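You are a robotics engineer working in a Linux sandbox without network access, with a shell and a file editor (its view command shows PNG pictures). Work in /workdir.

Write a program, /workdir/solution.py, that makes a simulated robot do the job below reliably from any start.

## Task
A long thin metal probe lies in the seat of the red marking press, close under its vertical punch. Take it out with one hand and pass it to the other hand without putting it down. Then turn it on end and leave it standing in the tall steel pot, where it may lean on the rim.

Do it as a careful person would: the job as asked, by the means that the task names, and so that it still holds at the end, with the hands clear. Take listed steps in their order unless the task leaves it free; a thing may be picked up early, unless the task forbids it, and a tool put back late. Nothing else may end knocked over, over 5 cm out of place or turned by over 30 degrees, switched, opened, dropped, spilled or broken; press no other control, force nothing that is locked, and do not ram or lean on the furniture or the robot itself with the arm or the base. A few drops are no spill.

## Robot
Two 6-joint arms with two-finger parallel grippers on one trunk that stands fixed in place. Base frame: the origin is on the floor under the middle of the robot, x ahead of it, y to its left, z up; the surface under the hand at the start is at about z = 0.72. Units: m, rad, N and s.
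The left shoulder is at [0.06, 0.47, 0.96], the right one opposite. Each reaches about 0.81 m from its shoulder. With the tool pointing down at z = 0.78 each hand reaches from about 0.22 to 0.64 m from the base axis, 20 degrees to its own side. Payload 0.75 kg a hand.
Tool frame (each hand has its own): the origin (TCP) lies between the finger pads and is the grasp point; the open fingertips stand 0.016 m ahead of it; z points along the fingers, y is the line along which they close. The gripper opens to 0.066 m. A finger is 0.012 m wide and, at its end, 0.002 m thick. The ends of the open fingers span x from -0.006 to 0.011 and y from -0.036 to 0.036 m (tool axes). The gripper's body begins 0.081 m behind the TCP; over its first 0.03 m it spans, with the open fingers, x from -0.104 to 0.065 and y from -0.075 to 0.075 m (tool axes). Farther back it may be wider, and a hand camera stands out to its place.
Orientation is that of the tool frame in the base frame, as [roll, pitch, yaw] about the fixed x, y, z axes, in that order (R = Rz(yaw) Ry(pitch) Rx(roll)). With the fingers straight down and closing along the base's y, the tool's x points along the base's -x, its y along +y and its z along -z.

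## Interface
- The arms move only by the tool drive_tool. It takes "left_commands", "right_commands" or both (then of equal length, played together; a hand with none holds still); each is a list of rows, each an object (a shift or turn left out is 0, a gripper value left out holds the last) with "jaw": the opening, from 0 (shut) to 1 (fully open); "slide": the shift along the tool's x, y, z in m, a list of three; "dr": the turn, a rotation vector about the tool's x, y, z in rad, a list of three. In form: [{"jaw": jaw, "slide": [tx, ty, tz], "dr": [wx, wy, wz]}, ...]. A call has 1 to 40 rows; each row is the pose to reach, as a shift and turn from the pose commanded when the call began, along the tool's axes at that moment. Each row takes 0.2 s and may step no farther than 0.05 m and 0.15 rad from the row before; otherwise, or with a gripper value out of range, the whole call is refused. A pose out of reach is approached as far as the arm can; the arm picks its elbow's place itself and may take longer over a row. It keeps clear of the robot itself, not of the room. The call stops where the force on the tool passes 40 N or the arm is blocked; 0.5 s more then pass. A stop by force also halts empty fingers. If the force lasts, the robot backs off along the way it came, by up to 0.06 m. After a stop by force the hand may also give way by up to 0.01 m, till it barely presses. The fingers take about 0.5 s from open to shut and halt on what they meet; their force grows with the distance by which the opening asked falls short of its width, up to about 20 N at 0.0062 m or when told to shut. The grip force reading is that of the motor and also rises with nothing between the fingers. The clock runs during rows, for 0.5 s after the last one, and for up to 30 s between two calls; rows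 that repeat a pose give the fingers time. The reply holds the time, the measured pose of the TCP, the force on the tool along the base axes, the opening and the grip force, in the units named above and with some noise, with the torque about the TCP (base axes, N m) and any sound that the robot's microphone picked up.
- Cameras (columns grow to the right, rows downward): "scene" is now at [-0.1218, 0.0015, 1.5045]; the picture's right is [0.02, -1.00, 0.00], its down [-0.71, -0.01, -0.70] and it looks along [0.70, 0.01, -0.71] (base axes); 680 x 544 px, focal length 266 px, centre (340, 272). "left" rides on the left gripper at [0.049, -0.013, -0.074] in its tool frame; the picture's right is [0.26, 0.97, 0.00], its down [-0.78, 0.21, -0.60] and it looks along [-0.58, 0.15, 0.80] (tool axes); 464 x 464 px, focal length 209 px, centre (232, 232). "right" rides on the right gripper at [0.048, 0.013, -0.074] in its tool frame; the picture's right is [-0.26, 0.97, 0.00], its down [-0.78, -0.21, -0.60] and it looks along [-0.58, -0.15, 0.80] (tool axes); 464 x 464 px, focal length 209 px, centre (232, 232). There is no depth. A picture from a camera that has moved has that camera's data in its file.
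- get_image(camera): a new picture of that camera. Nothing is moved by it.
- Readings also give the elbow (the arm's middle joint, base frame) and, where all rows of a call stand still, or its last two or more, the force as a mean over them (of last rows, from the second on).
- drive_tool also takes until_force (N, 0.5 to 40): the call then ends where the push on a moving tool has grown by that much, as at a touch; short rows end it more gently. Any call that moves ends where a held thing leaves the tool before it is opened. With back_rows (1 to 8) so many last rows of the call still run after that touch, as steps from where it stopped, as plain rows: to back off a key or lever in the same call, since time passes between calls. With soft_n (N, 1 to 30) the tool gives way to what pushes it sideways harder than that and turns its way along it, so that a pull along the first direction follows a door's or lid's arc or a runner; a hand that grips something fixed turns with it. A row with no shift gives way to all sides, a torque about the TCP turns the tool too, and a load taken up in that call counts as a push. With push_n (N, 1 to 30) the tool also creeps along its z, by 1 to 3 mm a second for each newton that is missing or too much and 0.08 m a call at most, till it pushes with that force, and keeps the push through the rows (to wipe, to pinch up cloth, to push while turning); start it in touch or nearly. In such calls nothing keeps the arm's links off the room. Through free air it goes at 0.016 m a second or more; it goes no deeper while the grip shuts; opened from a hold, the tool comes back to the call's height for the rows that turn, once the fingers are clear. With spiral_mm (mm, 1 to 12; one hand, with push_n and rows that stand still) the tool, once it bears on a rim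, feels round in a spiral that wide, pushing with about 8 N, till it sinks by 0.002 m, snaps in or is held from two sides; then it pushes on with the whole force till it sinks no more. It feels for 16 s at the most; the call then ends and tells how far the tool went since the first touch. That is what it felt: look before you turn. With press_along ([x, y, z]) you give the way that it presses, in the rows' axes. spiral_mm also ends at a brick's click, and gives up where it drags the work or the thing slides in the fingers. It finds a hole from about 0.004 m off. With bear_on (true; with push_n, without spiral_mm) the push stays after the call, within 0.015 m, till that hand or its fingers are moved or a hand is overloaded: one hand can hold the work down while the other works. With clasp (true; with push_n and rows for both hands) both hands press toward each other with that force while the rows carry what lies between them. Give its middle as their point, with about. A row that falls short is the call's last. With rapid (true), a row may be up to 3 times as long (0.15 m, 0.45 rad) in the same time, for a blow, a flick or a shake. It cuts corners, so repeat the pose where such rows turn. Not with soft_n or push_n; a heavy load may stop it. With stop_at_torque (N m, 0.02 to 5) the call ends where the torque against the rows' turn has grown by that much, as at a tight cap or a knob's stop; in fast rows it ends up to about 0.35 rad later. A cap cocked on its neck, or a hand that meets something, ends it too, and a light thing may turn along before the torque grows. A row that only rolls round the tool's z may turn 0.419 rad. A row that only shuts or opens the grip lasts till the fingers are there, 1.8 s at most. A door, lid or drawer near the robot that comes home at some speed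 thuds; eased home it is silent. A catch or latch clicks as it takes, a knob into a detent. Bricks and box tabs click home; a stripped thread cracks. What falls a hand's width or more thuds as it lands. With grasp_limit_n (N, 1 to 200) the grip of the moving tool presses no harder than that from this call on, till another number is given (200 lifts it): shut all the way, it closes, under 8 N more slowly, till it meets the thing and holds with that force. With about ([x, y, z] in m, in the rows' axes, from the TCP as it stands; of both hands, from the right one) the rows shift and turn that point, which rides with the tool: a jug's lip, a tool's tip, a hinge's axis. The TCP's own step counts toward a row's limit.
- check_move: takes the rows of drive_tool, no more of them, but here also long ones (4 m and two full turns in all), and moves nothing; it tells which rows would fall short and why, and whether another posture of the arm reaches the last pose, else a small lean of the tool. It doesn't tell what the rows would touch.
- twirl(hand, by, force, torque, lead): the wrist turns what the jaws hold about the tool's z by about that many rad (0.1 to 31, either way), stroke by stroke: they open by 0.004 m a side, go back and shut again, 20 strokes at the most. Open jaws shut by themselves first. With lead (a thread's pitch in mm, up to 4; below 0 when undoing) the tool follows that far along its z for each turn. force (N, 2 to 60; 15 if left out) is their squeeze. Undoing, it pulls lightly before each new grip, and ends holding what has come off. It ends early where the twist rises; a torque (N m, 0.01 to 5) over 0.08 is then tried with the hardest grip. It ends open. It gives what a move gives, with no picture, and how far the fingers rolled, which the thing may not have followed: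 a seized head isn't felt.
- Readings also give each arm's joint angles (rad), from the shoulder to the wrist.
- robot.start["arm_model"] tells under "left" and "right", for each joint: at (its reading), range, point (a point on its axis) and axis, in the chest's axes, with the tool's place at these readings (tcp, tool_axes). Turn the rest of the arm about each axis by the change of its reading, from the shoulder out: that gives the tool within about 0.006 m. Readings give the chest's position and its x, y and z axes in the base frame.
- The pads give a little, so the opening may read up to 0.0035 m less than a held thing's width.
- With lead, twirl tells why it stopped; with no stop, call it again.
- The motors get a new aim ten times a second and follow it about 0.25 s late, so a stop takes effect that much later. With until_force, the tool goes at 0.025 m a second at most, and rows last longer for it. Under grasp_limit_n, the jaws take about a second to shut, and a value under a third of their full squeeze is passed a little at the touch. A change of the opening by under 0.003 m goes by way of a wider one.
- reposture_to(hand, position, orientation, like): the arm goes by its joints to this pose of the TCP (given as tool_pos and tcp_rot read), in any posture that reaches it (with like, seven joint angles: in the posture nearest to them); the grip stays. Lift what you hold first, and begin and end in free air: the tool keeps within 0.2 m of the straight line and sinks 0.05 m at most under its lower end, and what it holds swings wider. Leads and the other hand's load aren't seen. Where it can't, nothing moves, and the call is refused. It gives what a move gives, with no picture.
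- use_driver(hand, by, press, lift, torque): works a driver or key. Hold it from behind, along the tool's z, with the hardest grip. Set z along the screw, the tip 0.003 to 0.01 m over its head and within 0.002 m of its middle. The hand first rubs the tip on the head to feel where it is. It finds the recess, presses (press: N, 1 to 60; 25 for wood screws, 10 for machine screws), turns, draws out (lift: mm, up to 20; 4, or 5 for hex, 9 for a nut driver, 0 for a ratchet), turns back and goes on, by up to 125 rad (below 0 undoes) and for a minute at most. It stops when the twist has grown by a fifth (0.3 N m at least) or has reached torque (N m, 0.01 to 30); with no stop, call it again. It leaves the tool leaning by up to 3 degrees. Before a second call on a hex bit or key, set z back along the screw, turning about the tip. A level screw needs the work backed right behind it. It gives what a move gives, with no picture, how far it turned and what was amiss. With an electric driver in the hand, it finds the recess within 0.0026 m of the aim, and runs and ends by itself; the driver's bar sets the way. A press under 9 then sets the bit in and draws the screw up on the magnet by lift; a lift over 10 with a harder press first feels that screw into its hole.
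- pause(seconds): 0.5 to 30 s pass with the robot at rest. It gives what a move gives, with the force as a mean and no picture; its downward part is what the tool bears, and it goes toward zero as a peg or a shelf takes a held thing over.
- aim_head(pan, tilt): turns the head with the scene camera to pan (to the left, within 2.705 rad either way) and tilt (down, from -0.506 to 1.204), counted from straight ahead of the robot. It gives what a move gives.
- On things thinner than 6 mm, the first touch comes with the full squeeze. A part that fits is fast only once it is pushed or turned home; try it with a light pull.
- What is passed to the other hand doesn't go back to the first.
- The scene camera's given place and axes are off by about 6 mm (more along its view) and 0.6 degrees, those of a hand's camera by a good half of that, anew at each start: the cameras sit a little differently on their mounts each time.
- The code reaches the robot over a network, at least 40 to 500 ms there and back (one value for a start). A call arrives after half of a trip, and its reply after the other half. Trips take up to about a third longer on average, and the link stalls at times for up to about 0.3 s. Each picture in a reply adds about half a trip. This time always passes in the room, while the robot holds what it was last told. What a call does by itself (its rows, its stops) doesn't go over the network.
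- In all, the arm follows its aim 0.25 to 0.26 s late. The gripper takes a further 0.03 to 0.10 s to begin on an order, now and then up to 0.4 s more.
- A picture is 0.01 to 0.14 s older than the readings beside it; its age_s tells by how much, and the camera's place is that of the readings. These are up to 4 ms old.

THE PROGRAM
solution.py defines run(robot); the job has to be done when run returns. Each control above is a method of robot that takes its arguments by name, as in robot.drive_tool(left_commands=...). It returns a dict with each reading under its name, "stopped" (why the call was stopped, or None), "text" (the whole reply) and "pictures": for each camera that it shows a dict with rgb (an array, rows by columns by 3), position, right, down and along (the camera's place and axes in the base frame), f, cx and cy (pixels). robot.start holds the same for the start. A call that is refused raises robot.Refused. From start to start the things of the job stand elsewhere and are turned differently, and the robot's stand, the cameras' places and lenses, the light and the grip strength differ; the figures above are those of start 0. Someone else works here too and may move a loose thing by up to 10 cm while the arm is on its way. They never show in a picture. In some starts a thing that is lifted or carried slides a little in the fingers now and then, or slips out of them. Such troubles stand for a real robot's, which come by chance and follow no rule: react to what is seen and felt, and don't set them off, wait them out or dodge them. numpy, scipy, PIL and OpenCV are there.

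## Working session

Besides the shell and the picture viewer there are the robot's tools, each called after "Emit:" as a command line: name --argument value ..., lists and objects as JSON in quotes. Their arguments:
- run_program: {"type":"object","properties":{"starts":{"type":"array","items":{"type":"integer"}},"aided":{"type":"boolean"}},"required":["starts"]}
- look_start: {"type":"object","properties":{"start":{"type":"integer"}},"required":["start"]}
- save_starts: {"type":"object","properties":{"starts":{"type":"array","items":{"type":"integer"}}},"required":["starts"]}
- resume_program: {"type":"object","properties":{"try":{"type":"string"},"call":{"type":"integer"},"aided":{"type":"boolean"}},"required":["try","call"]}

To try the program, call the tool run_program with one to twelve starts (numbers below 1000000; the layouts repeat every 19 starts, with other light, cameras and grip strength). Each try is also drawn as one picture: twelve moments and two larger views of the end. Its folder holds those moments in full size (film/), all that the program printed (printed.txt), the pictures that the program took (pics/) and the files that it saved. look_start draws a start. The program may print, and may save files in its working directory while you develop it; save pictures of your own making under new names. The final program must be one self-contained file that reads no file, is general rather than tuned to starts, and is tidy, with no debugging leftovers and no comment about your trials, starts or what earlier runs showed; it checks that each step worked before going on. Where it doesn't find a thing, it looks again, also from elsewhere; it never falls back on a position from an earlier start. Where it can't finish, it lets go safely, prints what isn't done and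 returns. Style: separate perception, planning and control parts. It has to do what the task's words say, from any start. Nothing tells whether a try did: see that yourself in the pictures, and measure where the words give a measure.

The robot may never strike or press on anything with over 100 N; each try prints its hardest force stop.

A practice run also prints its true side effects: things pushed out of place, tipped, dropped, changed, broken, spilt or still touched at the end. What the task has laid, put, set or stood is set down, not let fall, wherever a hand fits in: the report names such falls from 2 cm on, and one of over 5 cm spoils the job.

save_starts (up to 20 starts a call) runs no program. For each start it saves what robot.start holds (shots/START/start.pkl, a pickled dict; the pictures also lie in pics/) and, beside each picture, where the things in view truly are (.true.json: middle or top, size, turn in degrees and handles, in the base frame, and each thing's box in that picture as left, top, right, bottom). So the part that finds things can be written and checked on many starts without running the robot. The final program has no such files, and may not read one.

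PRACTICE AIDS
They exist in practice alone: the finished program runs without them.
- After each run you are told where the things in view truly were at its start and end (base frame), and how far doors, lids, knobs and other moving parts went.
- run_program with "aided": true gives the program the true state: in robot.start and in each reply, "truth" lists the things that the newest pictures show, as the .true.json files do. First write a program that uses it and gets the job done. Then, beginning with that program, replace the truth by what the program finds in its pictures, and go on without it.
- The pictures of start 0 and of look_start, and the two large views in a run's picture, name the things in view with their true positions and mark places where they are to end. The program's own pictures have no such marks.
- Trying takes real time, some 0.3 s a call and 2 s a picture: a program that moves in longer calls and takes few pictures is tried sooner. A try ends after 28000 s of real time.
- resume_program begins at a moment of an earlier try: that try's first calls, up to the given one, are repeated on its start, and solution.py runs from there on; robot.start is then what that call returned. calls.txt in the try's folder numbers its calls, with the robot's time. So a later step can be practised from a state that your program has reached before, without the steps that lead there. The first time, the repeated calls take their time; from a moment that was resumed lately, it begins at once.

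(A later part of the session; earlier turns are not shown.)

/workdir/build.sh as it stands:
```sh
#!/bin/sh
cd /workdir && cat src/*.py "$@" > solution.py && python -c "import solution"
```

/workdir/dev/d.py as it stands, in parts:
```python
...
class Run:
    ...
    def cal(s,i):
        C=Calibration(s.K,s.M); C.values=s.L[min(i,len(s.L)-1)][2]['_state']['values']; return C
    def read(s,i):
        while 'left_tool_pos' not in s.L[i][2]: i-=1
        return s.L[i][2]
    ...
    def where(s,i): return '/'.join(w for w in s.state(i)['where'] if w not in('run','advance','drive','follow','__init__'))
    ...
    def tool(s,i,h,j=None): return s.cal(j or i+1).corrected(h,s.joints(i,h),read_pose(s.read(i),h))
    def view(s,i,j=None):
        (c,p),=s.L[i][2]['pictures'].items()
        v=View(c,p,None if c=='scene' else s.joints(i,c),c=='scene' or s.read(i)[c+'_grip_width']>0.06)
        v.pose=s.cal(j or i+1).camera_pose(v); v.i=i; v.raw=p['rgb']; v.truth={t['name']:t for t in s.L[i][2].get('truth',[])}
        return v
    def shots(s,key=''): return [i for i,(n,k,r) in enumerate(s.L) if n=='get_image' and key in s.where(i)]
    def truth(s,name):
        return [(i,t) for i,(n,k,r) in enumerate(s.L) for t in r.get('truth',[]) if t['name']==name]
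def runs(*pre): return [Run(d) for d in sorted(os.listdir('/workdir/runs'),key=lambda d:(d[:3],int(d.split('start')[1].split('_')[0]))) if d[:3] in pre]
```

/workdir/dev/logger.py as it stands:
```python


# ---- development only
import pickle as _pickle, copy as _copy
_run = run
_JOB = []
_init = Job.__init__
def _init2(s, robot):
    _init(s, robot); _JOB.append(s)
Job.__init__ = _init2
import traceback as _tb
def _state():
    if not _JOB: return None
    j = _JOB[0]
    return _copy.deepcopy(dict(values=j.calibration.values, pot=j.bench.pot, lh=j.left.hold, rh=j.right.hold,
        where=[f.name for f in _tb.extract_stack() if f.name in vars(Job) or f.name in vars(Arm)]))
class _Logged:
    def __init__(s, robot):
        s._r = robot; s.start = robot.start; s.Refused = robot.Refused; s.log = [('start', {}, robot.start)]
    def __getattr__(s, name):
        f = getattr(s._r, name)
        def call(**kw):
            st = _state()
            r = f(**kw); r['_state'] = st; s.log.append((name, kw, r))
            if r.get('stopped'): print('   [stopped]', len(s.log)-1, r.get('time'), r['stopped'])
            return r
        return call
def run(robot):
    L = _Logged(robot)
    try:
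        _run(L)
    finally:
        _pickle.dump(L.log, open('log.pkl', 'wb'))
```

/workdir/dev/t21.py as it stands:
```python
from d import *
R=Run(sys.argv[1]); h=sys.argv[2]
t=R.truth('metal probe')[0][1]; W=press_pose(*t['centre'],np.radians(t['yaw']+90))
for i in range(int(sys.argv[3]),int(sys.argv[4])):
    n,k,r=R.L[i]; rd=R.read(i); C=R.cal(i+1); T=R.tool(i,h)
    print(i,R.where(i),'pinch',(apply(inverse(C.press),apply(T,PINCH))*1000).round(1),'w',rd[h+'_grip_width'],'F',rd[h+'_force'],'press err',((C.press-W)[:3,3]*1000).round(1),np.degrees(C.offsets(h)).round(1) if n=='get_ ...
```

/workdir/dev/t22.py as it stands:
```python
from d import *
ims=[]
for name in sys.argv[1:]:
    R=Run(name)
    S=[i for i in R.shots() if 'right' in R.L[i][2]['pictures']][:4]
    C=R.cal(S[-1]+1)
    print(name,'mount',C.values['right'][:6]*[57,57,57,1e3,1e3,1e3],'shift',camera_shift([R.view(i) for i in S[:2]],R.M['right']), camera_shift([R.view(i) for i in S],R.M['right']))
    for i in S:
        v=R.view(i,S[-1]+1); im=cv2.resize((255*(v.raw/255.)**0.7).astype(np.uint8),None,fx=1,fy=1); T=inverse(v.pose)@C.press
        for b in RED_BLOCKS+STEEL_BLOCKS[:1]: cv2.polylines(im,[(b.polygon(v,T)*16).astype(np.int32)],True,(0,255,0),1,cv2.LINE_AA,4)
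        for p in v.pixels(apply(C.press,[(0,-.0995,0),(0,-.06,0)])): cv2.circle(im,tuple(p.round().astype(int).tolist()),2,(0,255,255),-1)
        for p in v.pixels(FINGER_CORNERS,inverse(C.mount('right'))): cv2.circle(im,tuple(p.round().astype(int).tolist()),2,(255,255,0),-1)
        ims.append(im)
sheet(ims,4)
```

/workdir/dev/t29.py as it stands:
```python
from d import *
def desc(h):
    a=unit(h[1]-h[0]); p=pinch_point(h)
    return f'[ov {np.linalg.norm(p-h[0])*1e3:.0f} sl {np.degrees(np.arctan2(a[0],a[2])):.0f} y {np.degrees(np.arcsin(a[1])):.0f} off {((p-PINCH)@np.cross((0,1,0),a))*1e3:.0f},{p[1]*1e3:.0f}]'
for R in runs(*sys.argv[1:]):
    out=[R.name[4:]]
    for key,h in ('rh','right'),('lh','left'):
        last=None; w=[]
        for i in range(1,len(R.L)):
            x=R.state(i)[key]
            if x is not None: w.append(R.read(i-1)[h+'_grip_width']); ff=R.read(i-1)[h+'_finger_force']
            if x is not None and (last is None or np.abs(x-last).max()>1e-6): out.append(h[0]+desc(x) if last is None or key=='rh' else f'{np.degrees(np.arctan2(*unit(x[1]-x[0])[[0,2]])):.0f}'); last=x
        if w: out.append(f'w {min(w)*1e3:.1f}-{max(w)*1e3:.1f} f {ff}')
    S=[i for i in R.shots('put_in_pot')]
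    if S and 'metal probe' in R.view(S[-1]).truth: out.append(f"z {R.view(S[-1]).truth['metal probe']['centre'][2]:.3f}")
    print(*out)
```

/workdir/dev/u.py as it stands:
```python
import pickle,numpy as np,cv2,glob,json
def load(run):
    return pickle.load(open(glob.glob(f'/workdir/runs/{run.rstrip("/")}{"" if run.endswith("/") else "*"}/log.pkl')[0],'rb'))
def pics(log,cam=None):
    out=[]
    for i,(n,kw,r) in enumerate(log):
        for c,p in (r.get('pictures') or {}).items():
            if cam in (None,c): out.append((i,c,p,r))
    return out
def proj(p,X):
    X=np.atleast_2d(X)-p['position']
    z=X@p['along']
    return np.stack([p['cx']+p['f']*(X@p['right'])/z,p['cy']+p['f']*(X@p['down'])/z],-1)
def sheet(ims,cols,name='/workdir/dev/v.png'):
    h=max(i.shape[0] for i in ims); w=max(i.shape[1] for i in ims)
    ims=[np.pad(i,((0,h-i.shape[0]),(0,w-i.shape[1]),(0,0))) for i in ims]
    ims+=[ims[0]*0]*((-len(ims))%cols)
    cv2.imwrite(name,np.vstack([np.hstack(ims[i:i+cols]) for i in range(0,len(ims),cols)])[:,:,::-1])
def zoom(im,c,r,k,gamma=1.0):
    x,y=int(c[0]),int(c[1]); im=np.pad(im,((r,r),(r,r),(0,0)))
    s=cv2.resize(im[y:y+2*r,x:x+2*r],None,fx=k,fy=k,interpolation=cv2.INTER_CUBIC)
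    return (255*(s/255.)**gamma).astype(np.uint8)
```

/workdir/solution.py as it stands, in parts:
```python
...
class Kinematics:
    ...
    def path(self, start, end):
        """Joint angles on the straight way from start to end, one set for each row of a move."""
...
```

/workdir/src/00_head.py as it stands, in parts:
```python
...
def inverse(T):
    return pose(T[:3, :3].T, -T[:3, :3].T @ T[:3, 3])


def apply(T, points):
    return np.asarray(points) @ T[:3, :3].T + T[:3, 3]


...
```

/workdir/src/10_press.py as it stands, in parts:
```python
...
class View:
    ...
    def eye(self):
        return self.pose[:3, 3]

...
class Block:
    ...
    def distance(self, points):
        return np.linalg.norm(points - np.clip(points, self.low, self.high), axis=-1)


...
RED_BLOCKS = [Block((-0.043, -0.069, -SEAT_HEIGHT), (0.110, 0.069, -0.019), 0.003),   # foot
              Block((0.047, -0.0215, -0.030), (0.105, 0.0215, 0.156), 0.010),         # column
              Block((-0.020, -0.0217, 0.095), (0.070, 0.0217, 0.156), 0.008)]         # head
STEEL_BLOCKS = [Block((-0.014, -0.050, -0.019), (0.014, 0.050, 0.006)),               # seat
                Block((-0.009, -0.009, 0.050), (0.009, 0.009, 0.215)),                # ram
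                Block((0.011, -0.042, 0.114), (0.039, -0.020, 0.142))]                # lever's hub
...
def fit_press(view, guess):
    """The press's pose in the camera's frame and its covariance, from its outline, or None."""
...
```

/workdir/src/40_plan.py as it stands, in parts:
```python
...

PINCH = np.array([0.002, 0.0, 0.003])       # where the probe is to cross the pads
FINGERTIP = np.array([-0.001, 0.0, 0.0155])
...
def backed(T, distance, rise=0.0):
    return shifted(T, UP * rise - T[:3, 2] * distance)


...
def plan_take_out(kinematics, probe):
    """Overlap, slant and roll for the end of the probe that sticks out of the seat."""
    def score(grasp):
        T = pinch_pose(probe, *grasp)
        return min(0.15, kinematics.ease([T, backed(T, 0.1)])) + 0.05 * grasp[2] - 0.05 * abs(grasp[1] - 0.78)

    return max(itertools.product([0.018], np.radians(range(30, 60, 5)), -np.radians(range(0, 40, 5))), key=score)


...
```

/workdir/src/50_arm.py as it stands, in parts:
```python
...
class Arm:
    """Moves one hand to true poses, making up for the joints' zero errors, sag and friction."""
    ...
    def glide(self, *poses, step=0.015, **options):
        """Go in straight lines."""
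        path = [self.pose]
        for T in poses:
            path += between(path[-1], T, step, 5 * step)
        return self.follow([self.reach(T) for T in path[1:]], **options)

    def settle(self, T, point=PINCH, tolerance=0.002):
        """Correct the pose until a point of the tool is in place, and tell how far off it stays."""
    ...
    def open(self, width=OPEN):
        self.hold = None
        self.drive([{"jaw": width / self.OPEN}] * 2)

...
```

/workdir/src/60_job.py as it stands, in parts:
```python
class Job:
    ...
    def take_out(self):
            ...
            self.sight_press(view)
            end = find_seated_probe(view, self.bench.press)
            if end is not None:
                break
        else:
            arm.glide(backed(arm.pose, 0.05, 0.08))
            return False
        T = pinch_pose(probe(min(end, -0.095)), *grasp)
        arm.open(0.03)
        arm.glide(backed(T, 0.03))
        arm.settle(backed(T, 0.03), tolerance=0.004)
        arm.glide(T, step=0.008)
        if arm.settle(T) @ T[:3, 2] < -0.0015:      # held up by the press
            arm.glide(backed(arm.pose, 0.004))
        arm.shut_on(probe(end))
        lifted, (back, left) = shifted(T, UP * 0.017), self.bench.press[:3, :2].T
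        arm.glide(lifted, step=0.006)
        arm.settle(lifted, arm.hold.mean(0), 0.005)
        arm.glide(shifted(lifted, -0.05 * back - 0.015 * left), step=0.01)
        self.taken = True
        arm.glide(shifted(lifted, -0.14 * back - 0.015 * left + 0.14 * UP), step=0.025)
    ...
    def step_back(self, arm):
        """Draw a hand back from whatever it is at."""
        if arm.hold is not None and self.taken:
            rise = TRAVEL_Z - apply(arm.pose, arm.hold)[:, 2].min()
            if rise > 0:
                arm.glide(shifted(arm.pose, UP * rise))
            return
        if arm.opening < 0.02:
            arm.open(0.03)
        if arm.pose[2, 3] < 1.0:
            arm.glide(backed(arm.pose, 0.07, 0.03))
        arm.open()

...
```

Emit:
run_program --starts '[12,13,20,21,22,23,24,25,26,27]' --aided true

```text
start 12: the program ran to its end; ended at 123 s after 61 calls; force stops 0; side effects: none; picture: runs/009_start12/film.png
truly, at the start (base frame, m): metal probe middle [0.58, -0.335, 0.762], turned -90.0 degrees; steel pot middle [0.372, 0.07, 0.775], turned 81.0 degrees; press lever middle [0.584, -0.369, 1.01], turned to -0.0 degrees (shut 0.0, open 85.0); press ram middle [0.58, -0.335, 0.892], slid to -0.0 (shut 0.0, open 0.038); lid middle [0.615, 0.013, 0.863], turned -90.0 degrees; oil bottle middle [0.615, 0.013, 0.794], turned -90.0 degrees; collet middle [0.6, 0.083, 0.738], turned -90.0 degrees
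truly, at the end (base frame, m): metal probe middle [0.374, 0.09, 0.815], turned -103.0 degrees; steel pot middle [0.372, 0.07, 0.775], turned 81.0 degrees; spanner middle [0.285, 0.525, 0.725], turned -90.0 degrees; steel cup middle [0.235, 0.725, 0.745], turned -90.0 degrees; press lever middle [0.584, -0.369, 1.01], turned to -0.0 degrees (shut 0.0, open 85.0); chip brush middle [0.433, 0.36, 0.727], turned -84.0 degrees; oilstone middle [0.51, 0.4, 0.731], turned -95.0 degrees; press ram middle [0.58, -0.335, 0.892], slid to -0.0 (shut 0.0, open 0.038); probe rest middle [0.545, 0.67, 0.736], turned -90.0 degrees
truly, parts that move: press lever turns from 0 (shut) to 85 (open) degrees: -0 at the start, -0 to -0 on the way, -0 at the end; press ram slides from 0 (shut) to 38 (open) mm: -0 at the start, -0 to -0 on the way, -0 at the end; emergency stop slides from 0 (shut) to 8 (open) mm: 0 at the start, 0 to 0 on the way, 0 at the end; spindle stop button slides from 0 (shut) to 4 (open) mm: -0 at the start, -0 to -0 on the way, -0 at the end; spindle start button slides from 0 (shut) to 4 (open) mm: -0 at the start, -0 to -0 on the way, -0 at the end; probe feed button slides from 0 (shut) to 4 (open) mm: -0 at the start, -0 to -0 on the way, -0 at the end; spindle speed dial turns from 0 (shut) to 120 (open) degrees: 60 at the start, 60 to 60 on the way, 60 at the end; clamp valve turns from 0 (shut) to 60 (open) degrees: 0 at the start, 0 to 0 on the way, 0 at the end
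Done: the probe stands in the pot.

start 13: the program ran to its end; ended at 177 s after 83 calls; force stops 0; side effects: none; picture: runs/009_start13/film.png
truly, at the start (base frame, m): metal probe middle [0.68, -0.235, 0.762], turned -90.0 degrees; steel pot middle [0.43, 0.202, 0.775], turned -28.0 degrees; lid middle [0.715, -0.013, 0.863], turned -90.0 degrees; right bench drawer middle [0.382, -0.038, 0.603], slid to 0.0 (shut 0.0, open 0.34)
truly, at the end (base frame, m): metal probe middle [0.428, 0.221, 0.816], turned -88.0 degrees; steel pot middle [0.43, 0.202, 0.775], turned -28.0 degrees; spanner middle [0.385, 0.625, 0.725], turned -90.0 degrees; steel cup middle [0.335, 0.825, 0.745], turned -90.0 degrees; chip brush middle [0.533, 0.46, 0.727], turned -84.0 degrees; oilstone middle [0.61, 0.5, 0.731], turned -95.0 degrees
truly, parts that move: right bench drawer slides from 0 (shut) to 340 (open) mm: 0 at the start, 0 to 0 on the way, 0 at the end; emergency stop slides from 0 (shut) to 8 (open) mm: 0 at the start, 0 to 0 on the way, 0 at the end; spindle speed dial turns from 0 (shut) to 120 (open) degrees: 60 at the start, 60 to 60 on the way, 60 at the end; spindle stop button slides from 0 (shut) to 4 (open) mm: -0 at the start, -0 to -0 on the way, -0 at the end; press ram slides from 0 (shut) to 38 (open) mm: -0 at the start, -0 to -0 on the way, -0 at the end; press lever turns from 0 (shut) to 85 (open) degrees: -0 at the start, -0 to -0 on the way, -0 at the end; clamp valve turns from 0 (shut) to 60 (open) degrees: 0 at the start, 0 to 0 on the way, 0 at the end; probe feed button slides from 0 (shut) to 4 (open) mm: -0 at the start, -0 to -0 on the way, -0 at the end
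Setback: the right hand missed the probe.
Done: the probe stands in the pot.

start 20: the program ran to its end; ended at 152 s after 61 calls; force stops 0; side effects: none; picture: runs/009_start20/film.png
truly, at the start (base frame, m): metal probe middle [0.63, -0.385, 0.762], turned -90.0 degrees; steel pot middle [0.37, 0.3, 0.775], turned -80.0 degrees; lid middle [0.665, 0.094, 0.863], turned -90.0 degrees; chip brush middle [0.483, 0.31, 0.727], turned -84.0 degrees; oil bottle middle [0.665, 0.094, 0.794], turned -90.0 degrees; collet middle [0.65, 0.164, 0.738], turned -90.0 degrees; oilstone middle [0.56, 0.35, 0.731], turned -95.0 degrees; left bench drawer middle [0.332, 0.277, 0.603], slid to 0.0 (shut 0.0, open 0.34); collet middle [0.65, 0.271, 0.741], turned -90.0 degrees
truly, at the end (base frame, m): metal probe middle [0.352, 0.293, 0.815], turned 26.0 degrees; steel pot middle [0.37, 0.3, 0.775], turned -80.0 degrees; steel cup middle [0.285, 0.675, 0.745], turned -90.0 degrees; spanner middle [0.335, 0.475, 0.725], turned -90.0 degrees; press lever middle [0.634, -0.419, 1.01], turned to -0.0 degrees (shut 0.0, open 85.0); press ram middle [0.63, -0.385, 0.892], slid to -0.0 (shut 0.0, open 0.038); probe rest middle [0.595, 0.62, 0.736], turned -90.0 degrees
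truly, parts that move: left bench drawer slides from 0 (shut) to 340 (open) mm: 0 at the start, 0 to 0 on the way, 0 at the end; press lever turns from 0 (shut) to 85 (open) degrees: -0 at the start, -0 to -0 on the way, -0 at the end; press ram slides from 0 (shut) to 38 (open) mm: -0 at the start, -0 to -0 on the way, -0 at the end; spindle start button slides from 0 (shut) to 4 (open) mm: -0 at the start, -0 to -0 on the way, -0 at the end; spindle stop button slides from 0 (shut) to 4 (open) mm: -0 at the start, -0 to -0 on the way, -0 at the end; emergency stop slides from 0 (shut) to 8 (open) mm: 0 at the start, 0 to 0 on the way, 0 at the end; spindle speed dial turns from 0 (shut) to 120 (open) degrees: 60 at the start, 60 to 60 on the way, 60 at the end; probe feed button slides from 0 (shut) to 4 (open) mm: -0 at the start, -0 to -0 on the way, -0 at the end
Done: the probe stands in the pot.

start 21: the program ran to its end; ended at 121 s after 62 calls; force stops 0; side effects: none; picture: runs/009_start21/film.png
truly, at the start (base frame, m): metal probe middle [0.68, -0.235, 0.762], turned -90.0 degrees; steel pot middle [0.42, 0.14, 0.775], turned -52.0 degrees; press lever middle [0.684, -0.269, 1.01], turned to -0.0 degrees (shut 0.0, open 85.0); press ram middle [0.68, -0.235, 0.892], slid to -0.0 (shut 0.0, open 0.038); right bench drawer middle [0.382, -0.038, 0.603], slid to 0.0 (shut 0.0, open 0.34); lid middle [0.715, -0.072, 0.863], turned -90.0 degrees; collet middle [0.7, 0.105, 0.741], turned -90.0 degrees
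truly, at the end (base frame, m): metal probe middle [0.424, 0.159, 0.815], turned -104.0 degrees; steel pot middle [0.42, 0.14, 0.775], turned -52.0 degrees; spanner middle [0.385, 0.625, 0.725], turned -90.0 degrees; steel cup middle [0.335, 0.825, 0.745], turned -90.0 degrees; chip brush middle [0.533, 0.46, 0.727], turned -84.0 degrees; oilstone middle [0.61, 0.5, 0.731], turned -95.0 degrees
truly, parts that move: press lever turns from 0 (shut) to 85 (open) degrees: -0 at the start, -0 to -0 on the way, -0 at the end; press ram slides from 0 (shut) to 38 (open) mm: -0 at the start, -0 to -0 on the way, -0 at the end; right bench drawer slides from 0 (shut) to 340 (open) mm: 0 at the start, 0 to 0 on the way, 0 at the end; emergency stop slides from 0 (shut) to 8 (open) mm: 0 at the start, 0 to 0 on the way, 0 at the end; spindle speed dial turns from 0 (shut) to 120 (open) degrees: 60 at the start, 60 to 60 on the way, 60 at the end; clamp valve turns from 0 (shut) to 60 (open) degrees: 0 at the start, 0 to 0 on the way, 0 at the end; probe feed button slides from 0 (shut) to 4 (open) mm: -0 at the start, -0 to -0 on the way, -0 at the end; air supply valve turns from 0 (shut) to 90 (open) degrees: 90 at the start, 90 to 90 on the way, 90 at the end
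Done: the probe stands in the pot.

start 22: the program ran to its end; ended at 149 s after 74 calls; force stops 0; side effects: none; picture: runs/009_start22/film.png
truly, at the start (base frame, m): metal probe middle [0.668, -0.223, 0.762], turned -135.0 degrees; steel pot middle [0.709, 0.216, 0.775], turned -74.0 degrees
truly, at the end (base frame, m): metal probe middle [0.69, 0.222, 0.816], turned -18.0 degrees; steel pot middle [0.708, 0.216, 0.775], turned -74.0 degrees
truly, parts that move: press lever turns from 0 (shut) to 85 (open) degrees: -0 at the start, -0 to -0 on the way, -0 at the end; press ram slides from 0 (shut) to 38 (open) mm: -0 at the start, -0 to -0 on the way, -0 at the end; right bench drawer slides from 0 (shut) to 340 (open) mm: 0 at the start, 0 to 0 on the way, 0 at the end; air supply valve turns from 0 (shut) to 90 (open) degrees: 90 at the start, 90 to 90 on the way, 90 at the end; pressure knob turns from 0 (shut) to 180 (open) degrees: 90 at the start, 90 to 90 on the way, 90 at the end; clamp valve turns from 0 (shut) to 60 (open) degrees: 0 at the start, 0 to 0 on the way, 0 at the end; probe feed button slides from 0 (shut) to 4 (open) mm: -0 at the start, -0 to -0 on the way, -0 at the end; left bench drawer slides from 0 (shut) to 340 (open) mm: 0 at the start, 0 to 0 on the way, 0 at the end
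Done: the probe stands in the pot.

start 23: the program ran to its end; ended at 152 s after 64 calls; force stops 0; side effects: none; picture: runs/009_start23/film.png
truly, at the start (base frame, m): metal probe middle [0.58, -0.435, 0.762], turned -90.0 degrees; steel pot middle [0.34, 0.171, 0.775], turned 31.0 degrees; lid middle [0.615, 0.04, 0.863], turned -90.0 degrees; press lever middle [0.584, -0.469, 1.01], turned to -0.0 degrees (shut 0.0, open 85.0); oil bottle middle [0.615, 0.04, 0.794], turned -90.0 degrees; chip brush middle [0.433, 0.26, 0.727], turned -84.0 degrees; press ram middle [0.58, -0.435, 0.892], slid to -0.0 (shut 0.0, open 0.038); collet middle [0.6, 0.11, 0.738], turned -90.0 degrees; collet middle [0.6, 0.217, 0.741], turned -90.0 degrees; emergency stop middle [0.725, 0.035, 0.824], slid to 0.0 (shut 0.0, open 0.008); oilstone middle [0.51, 0.3, 0.731], turned -95.0 degrees; collet rack middle [0.6, 0.235, 0.731], turned -90.0 degrees; spindle stop button middle [0.72, 0.095, 0.804], slid to -0.0 (shut 0.0, open 0.004); collet middle [0.6, 0.253, 0.741], turned -90.0 degrees; spindle speed dial middle [0.722, -0.04, 0.807], turned to 60.0 degrees (shut 0.0, open 120.0); spindle start button middle [0.72, 0.145, 0.804], slid to -0.0 (shut 0.0, open 0.004)
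truly, at the end (base frame, m): metal probe middle [0.345, 0.189, 0.816], turned -108.0 degrees; steel pot middle [0.34, 0.171, 0.775], turned 31.0 degrees; press lever middle [0.584, -0.469, 1.01], turned to -0.0 degrees (shut 0.0, open 85.0); steel cup middle [0.235, 0.625, 0.745], turned -90.0 degrees; spanner middle [0.285, 0.425, 0.725], turned -90.0 degrees; press ram middle [0.58, -0.435, 0.892], slid to -0.0 (shut 0.0, open 0.038); probe rest middle [0.545, 0.57, 0.736], turned -90.0 degrees
truly, parts that move: press lever turns from 0 (shut) to 85 (open) degrees: -0 at the start, -0 to -0 on the way, -0 at the end; press ram slides from 0 (shut) to 38 (open) mm: -0 at the start, -0 to -0 on the way, -0 at the end; emergency stop slides from 0 (shut) to 8 (open) mm: 0 at the start, 0 to 0 on the way, 0 at the end; spindle stop button slides from 0 (shut) to 4 (open) mm: -0 at the start, -0 to -0 on the way, -0 at the end; spindle speed dial turns from 0 (shut) to 120 (open) degrees: 60 at the start, 60 to 60 on the way, 60 at the end; spindle start button slides from 0 (shut) to 4 (open) mm: -0 at the start, -0 to -0 on the way, -0 at the end; probe feed button slides from 0 (shut) to 4 (open) mm: -0 at the start, -0 to -0 on the way, -0 at the end; clamp valve turns from 0 (shut) to 60 (open) degrees: 0 at the start, 0 to 0 on the way, 0 at the end
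Done: the probe stands in the pot.

start 24: the program ran to its end; ended at 144 s after 67 calls; force stops 0; side effects: none; picture: runs/009_start24/film.png
truly, at the start (base frame, m): metal probe middle [0.63, -0.385, 0.762], turned -90.0 degrees; steel pot middle [0.406, 0.303, 0.775], turned 177.0 degrees; lid middle [0.665, 0.092, 0.863], turned -90.0 degrees; chip brush middle [0.483, 0.31, 0.727], turned -84.0 degrees; oil bottle middle [0.665, 0.092, 0.794], turned -90.0 degrees; press ram middle [0.63, -0.385, 0.892], slid to -0.0 (shut 0.0, open 0.038); press lever middle [0.634, -0.419, 1.01], turned to -0.0 degrees (shut 0.0, open 85.0); collet middle [0.65, 0.162, 0.738], turned -90.0 degrees; oilstone middle [0.56, 0.35, 0.731], turned -95.0 degrees; collet middle [0.65, 0.269, 0.741], turned -90.0 degrees
truly, at the end (base frame, m): metal probe middle [0.388, 0.296, 0.815], turned 27.0 degrees; steel pot middle [0.406, 0.303, 0.775], turned 177.0 degrees; steel cup middle [0.285, 0.675, 0.745], turned -90.0 degrees; spanner middle [0.335, 0.475, 0.725], turned -90.0 degrees; press lever middle [0.634, -0.419, 1.01], turned to -0.0 degrees (shut 0.0, open 85.0); press ram middle [0.63, -0.385, 0.892], slid to -0.0 (shut 0.0, open 0.038); probe rest middle [0.595, 0.62, 0.736], turned -90.0 degrees
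truly, parts that move: press ram slides from 0 (shut) to 38 (open) mm: -0 at the start, -0 to -0 on the way, -0 at the end; press lever turns from 0 (shut) to 85 (open) degrees: -0 at the start, -0 to -0 on the way, -0 at the end; spindle start button slides from 0 (shut) to 4 (open) mm: -0 at the start, -0 to -0 on the way, -0 at the end; spindle stop button slides from 0 (shut) to 4 (open) mm: -0 at the start, -0 to -0 on the way, -0 at the end; emergency stop slides from 0 (shut) to 8 (open) mm: 0 at the start, 0 to 0 on the way, 0 at the end; spindle speed dial turns from 0 (shut) to 120 (open) degrees: 60 at the start, 60 to 60 on the way, 60 at the end; probe feed button slides from 0 (shut) to 4 (open) mm: -0 at the start, -0 to -0 on the way, -0 at the end; clamp valve turns from 0 (shut) to 60 (open) degrees: 0 at the start, 0 to 0 on the way, 0 at the end
Done: the probe stands in the pot.

start 25: the program ran to its end; ended at 134 s after 62 calls; force stops 0; side effects: none; picture: runs/009_start25/film.png
truly, at the start (base frame, m): metal probe middle [0.668, -0.223, 0.762], turned -135.0 degrees; steel pot middle [0.697, 0.214, 0.775], turned -34.0 degrees
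truly, at the end (base frame, m): metal probe middle [0.68, 0.225, 0.815], turned -33.0 degrees; steel pot middle [0.697, 0.214, 0.775], turned -34.0 degrees
truly, parts that move: press lever turns from 0 (shut) to 85 (open) degrees: -0 at the start, -0 to -0 on the way, -0 at the end; press ram slides from 0 (shut) to 38 (open) mm: -0 at the start, -0 to -0 on the way, -0 at the end; air supply valve turns from 0 (shut) to 90 (open) degrees: 90 at the start, 90 to 90 on the way, 90 at the end; right bench drawer slides from 0 (shut) to 340 (open) mm: 0 at the start, 0 to 0 on the way, 0 at the end; pressure knob turns from 0 (shut) to 180 (open) degrees: 90 at the start, 90 to 90 on the way, 90 at the end; clamp valve turns from 0 (shut) to 60 (open) degrees: 0 at the start, 0 to 0 on the way, 0 at the end; probe feed button slides from 0 (shut) to 4 (open) mm: -0 at the start, -0 to -0 on the way, -0 at the end; left bench drawer slides from 0 (shut) to 340 (open) mm: 0 at the start, 0 to 0 on the way, 0 at the end
Done: the probe stands in the pot.

start 26: the program ran to its end; ended at 124 s after 63 calls; force stops 0; side effects: none; picture: runs/009_start26/film.png
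truly, at the start (base frame, m): metal probe middle [0.58, -0.385, 0.762], turned -90.0 degrees; steel pot middle [0.317, 0.2, 0.775], turned 109.0 degrees; press lever middle [0.584, -0.419, 1.01], turned to -0.0 degrees (shut 0.0, open 85.0); press ram middle [0.58, -0.385, 0.892], slid to -0.0 (shut 0.0, open 0.038); lid middle [0.615, 0.098, 0.863], turned -90.0 degrees; chip brush middle [0.433, 0.31, 0.727], turned -84.0 degrees; oil bottle middle [0.615, 0.098, 0.794], turned -90.0 degrees
truly, at the end (base frame, m): metal probe middle [0.298, 0.197, 0.816], turned 13.0 degrees; steel pot middle [0.317, 0.2, 0.775], turned 109.0 degrees; steel cup middle [0.235, 0.675, 0.745], turned -90.0 degrees; spanner middle [0.285, 0.475, 0.725], turned -90.0 degrees; press lever middle [0.584, -0.419, 1.01], turned to -0.0 degrees (shut 0.0, open 85.0); press ram middle [0.58, -0.385, 0.892], slid to -0.0 (shut 0.0, open 0.038); probe rest middle [0.545, 0.62, 0.736], turned -90.0 degrees; oilstone middle [0.51, 0.35, 0.731], turned -95.0 degrees; chip brush middle [0.433, 0.31, 0.727], turned -84.0 degrees
truly, parts that move: press lever turns from 0 (shut) to 85 (open) degrees: -0 at the start, -0 to -0 on the way, -0 at the end; press ram slides from 0 (shut) to 38 (open) mm: -0 at the start, -0 to -0 on the way, -0 at the end; spindle start button slides from 0 (shut) to 4 (open) mm: -0 at the start, -0 to -0 on the way, -0 at the end; spindle stop button slides from 0 (shut) to 4 (open) mm: -0 at the start, -0 to -0 on the way, -0 at the end; emergency stop slides from 0 (shut) to 8 (open) mm: 0 at the start, 0 to 0 on the way, 0 at the end; spindle speed dial turns from 0 (shut) to 120 (open) degrees: 60 at the start, 60 to 60 on the way, 60 at the end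; probe feed button slides from 0 (shut) to 4 (open) mm: -0 at the start, -0 to -0 on the way, -0 at the end; clamp valve turns from 0 (shut) to 60 (open) degrees: 0 at the start, 0 to 0 on the way, 0 at the end
Done: the probe stands in the pot.

start 27: the program ran to its end; ended at 134 s after 65 calls; force stops 0; side effects: none; picture: runs/009_start27/film.png
truly, at the start (base frame, m): metal probe middle [0.68, -0.235, 0.762], turned -90.0 degrees; steel pot middle [0.483, 0.215, 0.775], turned 57.0 degrees
truly, at the end (base frame, m): metal probe middle [0.485, 0.234, 0.816], turned -90.0 degrees; steel pot middle [0.483, 0.215, 0.775], turned 57.0 degrees; spanner middle [0.385, 0.625, 0.725], turned -90.0 degrees; steel cup middle [0.335, 0.825, 0.745], turned -90.0 degrees; chip brush middle [0.533, 0.46, 0.727], turned -84.0 degrees; oilstone middle [0.61, 0.5, 0.731], turned -95.0 degrees
truly, parts that move: emergency stop slides from 0 (shut) to 8 (open) mm: 0 at the start, 0 to 0 on the way, 0 at the end; spindle speed dial turns from 0 (shut) to 120 (open) degrees: 60 at the start, 60 to 60 on the way, 60 at the end; probe feed button slides from 0 (shut) to 4 (open) mm: -0 at the start, -0 to -0 on the way, -0 at the end; press ram slides from 0 (shut) to 38 (open) mm: -0 at the start, -0 to -0 on the way, -0 at the end; press lever turns from 0 (shut) to 85 (open) degrees: -0 at the start, -0 to -0 on the way, -0 at the end; right bench drawer slides from 0 (shut) to 340 (open) mm: 0 at the start, 0 to 0 on the way, 0 at the end; clamp valve turns from 0 (shut) to 60 (open) degrees: 0 at the start, 0 to 0 on the way, 0 at the end; air supply valve turns from 0 (shut) to 90 (open) degrees: 90 at the start, 90 to 90 on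 the way, 90 at the end
Done: the probe stands in the pot.
```

```bash
cd /workdir/dev && cp ../solution.py ../dev/sol_009.py && python t21.py 009_start13 right 19 48 | cut -c1-170; python t29.py 009; python - <<'E'
import sys; sys.path.insert(0,'/workdir/dev')
from d import *
R=Run('009_start13'); print([(i,t['centre'],t['yaw'],t['tilt']) for i,t in R.truth('metal probe') if i<52])
E
sed -i "s/,'shift',camera_shift.*$/)/; s/\[:4\]$/[1:5]/" t22.py; python t22.py 009_start13
```

```text
19 survey/calibrate/travel/swing pinch [-108.9 -152.   175.7] w 0.0659 F [1.7, 1.1, 5.4] press err [5.2 4.3 0.1] 
20 survey/calibrate/look pinch [-111.1 -153.5  176.6] w 0.0659 F [1.7, 1.1, 5.4] press err [7.6 6.3 0.1] [-1.3 -0.3  0.   4.8 -2.2  1. ]
21 take_out/travel/swing pinch [ -80.  -141.5  133.6] w 0.0659 F [-20.1, -0.2, -0.5] press err [7.6 6.3 0.1] 
22 take_out/travel/swing pinch [ -41.5 -148.2  144.5] w 0.0659 F [-20.8, 1.8, 2.5] press err [7.6 6.3 0.1] 
23 take_out/look pinch [ -42.2 -149.5  143.8] w 0.0659 F [-20.8, 1.8, 2.5] press err [8.8 7.5 0.1] [-1.3 -0.2 -0.   4.9 -2.4  1. ]
24 take_out/glide pinch [ -33.8 -135.1   70. ] w 0.0659 F [-17.4, -0.6, 5.3] press err [8.8 7.5 0.1] 
25 take_out/look pinch [ -34.6 -134.    70. ] w 0.0659 F [-17.4, -0.6, 5.3] press err [8.6 6.6 0. ] [-1.3 -0.3  0.1  4.6 -2.4  1. ]
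26 take_out/open pinch [ -33.6 -134.3   70.5] w 0.03 F [-15.5, -0.9, 4.5] press err [8.6 6.6 0. ] 
27 take_out/glide pinch [ -14.6 -101.8   17.2] w 0.03 F [-20.2, -1.3, 7.3] press err [8.6 6.6 0. ] 
28 take_out/glide pinch [  0.3 -83.4   1. ] w 0.03 F [-23.6, -2.3, 8.7] press err [8.6 6.6 0. ] 
29 take_out/settle pinch [  2.2 -82.8   1.5] w 0.03 F [-17.8, -3.3, 8.4] press err [8.6 6.6 0. ] 
30 take_out/settle pinch [  2.3 -82.7   1.7] w 0.03 F [9.8, -2.3, 4.8] press err [8.6 6.6 0. ] 
31 take_out/settle pinch [  1.8 -82.7   1.2] w 0.0289 F [5.3, -1.9, 6.0] press err [8.6 6.6 0. ] 
32 take_out/shut_on pinch [  0.4 -80.9  -1. ] w 0.0007 F [7.6, -0.1, 3.7] press err [8.6 6.6 0. ] 
33 step_back/open pinch [  0.4 -80.8  -1.1] w 0.0007 F [6.7, -1.3, 3.8] press err [8.6 6.6 0. ] 
34 step_back/open pinch [  2.1 -82.9   1.3] w 0.0289 F [2.5, -1.3, 6.1] press err [8.6 6.6 0. ] 
35 step_back/glide pinch [ -33.5 -123.    68.4] w 0.03 F [23.1, 1.1, -9.3] press err [8.6 6.6 0. ] 
36 step_back/open pinch [ -34.2 -123.4   68.2] w 0.0659 F [16.2, 1.1, -8.4] press err [8.6 6.6 0. ] 
37 take_out/travel/swing pinch [ -42.4 -142.7  143.1] w 0.0659 F [21.0, 0.0, -5.2] press err [8.6 6.6 0. ] 
38 take_out/look pinch [ -42.4 -143.2  143.3] w 0.0659 F [21.0, 0.0, -5.2] press err [9.  7.1 0. ] [-1.3 -0.3  0.   4.7 -2.4  0.9]
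39 take_out/glide pinch [ -35.1 -136.2   73.8] w 0.0659 F [-16.2, -0.2, 5.2] press err [9.  7.1 0. ] 
40 take_out/look pinch [ -35.4 -135.7   73.9] w 0.0659 F [-16.2, -0.2, 5.2] press err [ 8.8  6.5 -0.1] [-1.3 -0.3  0.1  4.6 -2.4  0.9]
41 take_out/open pinch [ -34.  -136.    73.8] w 0.03 F [-7.4, -0.4, 3.8] press err [ 8.8  6.5 -0.1] 
42 take_out/glide pinch [ -12.2 -100.2   16.4] w 0.03 F [-22.8, -0.5, 6.2] press err [ 8.8  6.5 -0.1] 
43 take_out/glide pinch [ -0.3 -82.6   1.7] w 0.03 F [-24.7, -4.2, 10.0] press err [ 8.8  6.5 -0.1] 
44 take_out/settle pinch [  1.8 -82.9   1.8] w 0.03 F [-25.5, -6.5, 11.7] press err [ 8.8  6.5 -0.1] 
45 take_out/settle pinch [  2.6 -82.7   1.8] w 0.0296 F [11.4, -5.8, 7.8] press err [ 8.8  6.5 -0.1] 
46 take_out/settle pinch [  2.6 -82.2   2.3] w 0.0292 F [-19.9, -6.3, 11.3] press err [ 8.8  6.5 -0.1] 
47 take_out/glide pinch [ -1.5 -82.1   2. ] w 0.0292 F [26.2, -0.7, -8.0] press err [ 8.8  6.5 -0.1] 
start12 r[ov 19 sl 45 y 0 off 1,0] r[ov 25 sl 38 y 1 off 1,-6] w 2.6-2.6 f 24.2 l[ov 35 sl 17 y 0 off 1,0] 16 15 w 2.6-2.6 f 24.2 z 0.887
start13 r[ov 15 sl 50 y 0 off -2,0] r[ov 20 sl 50 y -0 off -1,-3] w 2.6-2.6 f 33.3 l[ov 35 sl 17 y 0 off -0,0] 17 16 16 w 2.6-2.6 f 33.1 z 0.884
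start20 r[ov 17 sl 45 y 0 off -0,0] r[ov 20 sl 44 y 1 off 1,-1] w 2.5-2.5 f 32.9 l[ov 34 sl 17 y 0 off -1,0] 16 19 15 w 2.5-2.5 f 33.0 z 0.884
start21 r[ov 19 sl 55 y 0 off -0,0] r[ov 20 sl 55 y 3 off 3,1] w 2.5-2.5 f 32.7 l[ov 33 sl 17 y 0 off -0,0] 16 16 w 2.5-2.5 f 33.6 z 0.888
start22 r[ov 18 sl 45 y 0 off 0,0] r[ov 17 sl 46 y -0 off 0,0] w 2.7-2.7 f 25.6 l[ov 33 sl 17 y 0 off -0,0] 16 13 16 w 2.7-2.7 f 24.7 z 0.886
start23 r[ov 19 sl 45 y 0 off 1,0] r[ov 18 sl 46 y 1 off 3,2] w 2.4-2.4 f 32.7 l[ov 35 sl 17 y 0 off 1,0] 17 16 w 2.4-2.4 f 32.9 z 0.890
start24 r[ov 19 sl 50 y 0 off 1,0] r[ov 17 sl 50 y 1 off -3,-3] w 2.6-2.6 f 33.0 l[ov 35 sl 17 y 0 off -0,0] 16 18 w 2.6-2.6 f 33.1 z 0.883
start25 r[ov 18 sl 45 y 0 off -0,0] r[ov 22 sl 46 y -0 off 2,1] w 2.6-2.6 f 31.9 l[ov 35 sl 17 y 0 off -2,0] 16 13 13 w 2.6-2.6 f 32.1 z 0.886
start26 r[ov 19 sl 45 y 0 off -1,0] r[ov 23 sl 45 y 0 off 2,-1] w 2.6-2.6 f 23.2 l[ov 35 sl 17 y 0 off -0,0] 16 16 19 w 2.6-2.6 f 22.9 z 0.882
start27 r[ov 18 sl 51 y -0 off 1,0] r[ov 17 sl 51 y 0 off 2,1] w 2.5-2.5 f 29.5 l[ov 35 sl 17 y 0 off -1,0] 16 23 15 16 19 w 2.5-2.5 f 30.1 z 0.885
[(0, [0.68, -0.235, 0.762], -90.0, 0), (1, [0.68, -0.235, 0.762], -90.0, 0), (2, [0.68, -0.235, 0.762], -90.0, 0), (3, [0.68, -0.235, 0.762], -90.0, 0), (4, [0.68, -0.235, 0.762], -90.0, 0), (5, [0.68, -0.235, 0.762], -90.0, 0), (6, [0.68, -0.235, 0.762], -90.0, 0), (7, [0.68, -0.235, 0.762], -90.0, 0), (8, [0.68, -0.235, 0.762], -90.0, 0), (9, [0.68, -0.235, 0.762], -90.0, 0), (10, [0.68, -0.235, 0.762], -90.0, 0), (11, [0.68, -0.235, 0.762], -90.0, 0), (12, [0.68, -0.235, 0.762], -90.0, 0), (13, [0.68, -0.235, 0.762], -90.0, 0), (14, [0.68, -0.235, 0.762], -90.0, 0), (15, [0.68, -0.235, 0.762], -90.0, 0), (16, [0.68, -0.235, 0.762], -90.0, 0), (17, [0.68,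 -0.235, 0.762], -90.0, 0), (18, [0.68, -0.235, 0.762], -90.0, 0), (19, [0.68, -0.235, 0.762], -90.0, 0), (20, [0.68, -0.235, 0.762], -90.0, 0), (21, [0.68, -0.235, 0.762], -90.0, 0), (22, [0.68, -0.235, 0.762], -90.0, 0), (23, [0.68, -0.235, 0.762], -90.0, 0), (24, [0.68, -0.235, 0.762], -90.0, 0), (25, [0.68, -0.235, 0.762], -90.0, 0), (26, [0.68, -0.235, 0.762], -90.0, 0), (27, [0.68, -0.235, 0.762], -90.0, 0), (28, [0.68, -0.235, 0.762], -90.0, 0), (29, [0.68, -0.235, 0.762], -90.0, 0), (30, [0.68, -0.235, 0.762], -90.0, 0), (31, [0.68, -0.235, 0.762], -90.0, 0), (32, [0.681, -0.234, 0.764], -92.0, 5), (33, [0.681, -0.234, 0.764], -92.0, 5), (34, [0.68, -0.234, 0.762], -90.0, 2), (35, [0.68, -0.234, 0.762], -90.0, 2), (36, [0.68, -0.234, 0.762], -90.0, 2), (37, [0.68, -0.234, 0.762], -90.0, 2), (38, [0.68, -0.234, 0.762], -90.0, 2), (39, [0.68, -0.234, 0.762], -90.0, 2), (40, [0.68, -0.234, 0.762], -90.0, 2), (41, [0.68, -0.234, 0.762], -90.0, 2), (42, [0.68, -0.234, 0.762], -90.0, 2), (43, [0.68, -0.234, 0.762], -90.0, 2), (44, [0.68, -0.234, 0.762], -90.0, 2), (45, [0.68, -0.234, 0.762], -90.0, 2), (46, [0.68, -0.234, 0.762], -90.0, 2), (47, [0.68, -0.234, 0.762], -90.0, 2), (48, [0.68, -0.234, 0.764], -91.0, 4), (49, [0.676, -0.23, 0.765], -89.0, 2), (50, [0.678, -0.23, 0.776], -89.0, 3), (51, [0.681, -0.235, 0.776], -90.0, 3)]
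009_start13 mount [ 0.009  0.082  0.32   1.421 -2.891 -3.472]
```

View /workdir/dev/v.png

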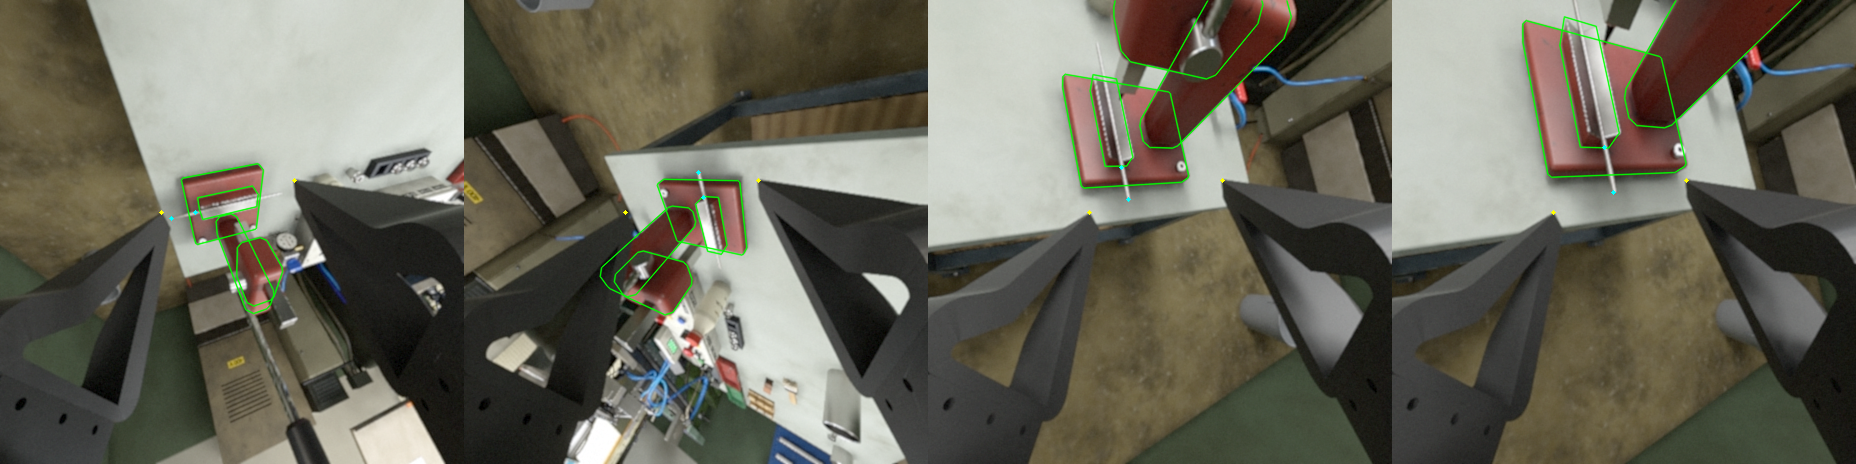

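```bash
cd /workdir/dev && cat > t30.py <<'E'
from d import *
def finger_pts(w):
    return np.array([(x,s*(w/2+t),z) for s in(-1,1) for z,xs,th in((0.016,(-0.0027,0.0076),0.002),(0.006,(-0.005,0.010),0.004),(-0.01,(-0.009,0.013),0.009)) for x in xs for t in(0,th)])
for R in runs(*sys.argv[1:]):
    S=R.shots('take_out'); out=[R.name[4:]]
    sh=[i for i in range(1,len(R.L)) if R.where(i)=='take_out/shut_on'][0]
    for i in [i for i in S if i<sh]:
        v=R.view(i,sh); C=R.cal(sh); f=fit_press(v,C.press)
        if f is None: out.append('None'); continue
        T,cov=f; g=np.array([0,-0.0815,0]); p=apply(T,g)
        J=np.c_[-np.cross(np.eye(3),p),np.eye(3)]; A=(inverse(C.press)@v.pose)[:3,:3]
        out.append(f'{((apply(inverse(C.press)@v.pose,p)-g)*1e3).round(1)}±{(np.sqrt(np.diag(A@J@cov@J.T@A.T))*1e3).round(1)}')
    P=inverse(C.press)@R.tool(sh-1,'right'); pts=apply(P,finger_pts(0.03))
    roll=np.degrees(np.arcsin(P[2,1]))
    out.append(f'roll {roll:.0f} foot {RED_BLOCKS[0].distance(pts).min()*1e3:.1f} seat {STEEL_BLOCKS[0].distance(pts).min()*1e3:.1f} n_settle {sum(R.where(i)=="take_out/settle" for i in range(1,sh))} shutmove {((apply(R.tool(sh,"right"),PINCH)-apply(R.tool(sh-1,"right"),PINCH))*1e3).round(1)}')
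    print(*out)
E
python t30.py 009
```

```text
start12 [ 0.6 -0.7  0.5]±[0.6 0.5 1.4] [ 0.3 -0.6 -0.2]±[0.7 0.4 0.9] roll -0 foot 6.4 seat 15.3 n_settle 0 shutmove [1.  0.6 0.6]
start13 [-0.1  0.5 -0.2]±[0.6 0.7 0.9] [ 1.3  0.1 -2.7]±[0.6 0.6 1.9] roll 34 foot 5.5 seat 19.7 n_settle 3 shutmove [-1.4  1.7 -2.1]
start20 [ 1.1 -0.9  1.4]±[0.8 0.8 2.3] [-0.9 -1.6  1. ]±[0.7 0.4 1.6] roll 20 foot 8.1 seat 19.6 n_settle 0 shutmove [ 0.6  0.1 -0.1]
start21 [-0.9  0.3 -0.6]±[0.6 0.6 0.8] [-1.1  0.4 -0.7]±[0.7 0.4 2.1] roll 30 foot 5.1 seat 16.9 n_settle 0 shutmove [-0.3 -0.1 -0.9]
start22 [-2.1 -0.8  1. ]±[0.7 0.6 1.6] [-1.1 -0.2  0.9]±[0.7 0.4 0.9] roll 0 foot 7.8 seat 16.5 n_settle 0 shutmove [ 0.1  0.3 -0.3]
start23 [-0.1 -0.3  0. ]±[0.6 0.5 1.4] [-0.6 -0.1 -0.3]±[0.7 0.4 0.9] roll -0 foot 7.7 seat 17.4 n_settle 2 shutmove [ 0.3  0.2 -1.4]
start24 [-0.  -1.2  0.4]±[0.5 0.5 1.4] [-0.4 -0.6  0.1]±[0.7 0.4 1.2] roll 10 foot 7.5 seat 18.1 n_settle 3 shutmove [ 0.3 -0.2 -0.8]
start25 [-1.2 -0.7 -0.2]±[0.7 0.6 1.6] [-1.  -0.3  0.2]±[0.7 0.4 0.9] roll -0 foot 8.0 seat 16.3 n_settle 0 shutmove [ 0.6  0.1 -0.4]
start26 [-0.2 -0.7  0.4]±[0.6 0.5 1.3] [-0.8 -1.  -0.3]±[0.7 0.4 1. ] roll 0 foot 8.3 seat 15.7 n_settle 0 shutmove [-0.   1.  -0.4]
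start27 [-0.6 -0.1 -1. ]±[0.6 0.6 0.8] [ 0.4  0.4 -0.1]±[0.6 0.5 1.7] roll 30 foot 3.9 seat 17.2 n_settle 0 shutmove [ 1.4 -0.6  0.4]
```

```bash
cd /workdir && python - <<'E'
def sub(f,a,b):
    s=open(f).read(); assert s.count(a)==1,(f,a); open(f,'w').write(s.replace(a,b))
sub('src/40_plan.py','PINCH = np.array([0.002, 0.0, 0.003])','PINCH = np.array([0.002, 0.0, 0.005])')
sub('src/40_plan.py','itertools.product([0.018]','itertools.product([0.016]')
sub('src/60_job.py','''        arm.open(0.03)
        arm.glide(backed(T, 0.03))''','''        arm.open(0.022)
        arm.glide(backed(T, 0.03))''')
sub('src/60_job.py','if arm.settle(T) @ T[:3, 2] < -0.0015:','if arm.settle(T, tolerance=0.0025) @ T[:3, 2] < -0.0015:')
sub('src/60_job.py','''        if arm.opening < 0.02:
            arm.open(0.03)''','''        if arm.opening < 0.02:
            arm.open(0.022)''')
E
cat > dev/drop.py <<'E'


# ---- development only: staged troubles
import os as _os
_SCEN = {}
def _stage(robot):
    k = int(abs(robot.start['left_tool_pos'][0] * 1e4) + abs(robot.start['right_tool_pos'][1] * 1e4))
    return SCENARIOS[k % len(SCENARIOS)]
_follow = Arm.follow
def _follow2(arm, path, **o):
    job = _JOB[0]
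    if 's' not in _SCEN:
        _SCEN['s'] = _stage(job.link.robot); _SCEN['n'] = 0; print('STAGED', _SCEN['s'])
    hand, where, count, share = _SCEN['s']
    names = [f.name for f in _tb.extract_stack()]
    if hand == 'pot':
        if where in names and _SCEN['n'] == 0:
            _SCEN['n'] = 1; job.bench.pot = job.bench.pot + 0.1 * np.array([np.cos(share), np.sin(share), 0])
    elif arm.hand == hand and arm.hold is not None and where in names:
        _SCEN['n'] += 1
        if _SCEN['n'] == count:
            cut = max(1, int(len(path) * share))
            _follow(arm, path[:cut], **o)
            arm.link.call('drive_tool', **{hand + '_commands': [{'jaw': 0.12}] * 4 + [{'jaw': 0.0}] * 3})
            return _follow(arm, path[cut:] or path[-1:], **o)
    return _follow(arm, path, **o)
Arm.follow = _follow2
E
cat > dev/sc.py <<'E'
SCENARIOS = [('right','offer',1,0.3),('right','offer',1,1.0),('left','bring_over_pot',1,0.1),('left','bring_over_pot',1,0.6),('left','bring_over_pot',2,0.9),('right','take_out',3,0.5)]
E
./build.sh dev/logger.py dev/drop.py dev/sc.py; cd dev; python - <<'E'
import pickle
exec(open('sc.py').read())
for s in range(19):
    st=pickle.load(open(f'/workdir/shots/{s}/start.pkl','rb')); k=int(abs(st['left_tool_pos'][0]*1e4)+abs(st['right_tool_pos'][1]*1e4)); print(s,k%6,end='; ')
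E
```

```text
0 3; 1 0; 2 0; 3 5; 4 4; 5 4; 6 1; 7 0; 8 4; 9 0; 10 0; 11 3; 12 5; 13 2; 14 5; 15 2; 16 3; 17 3; 18 2; 
```

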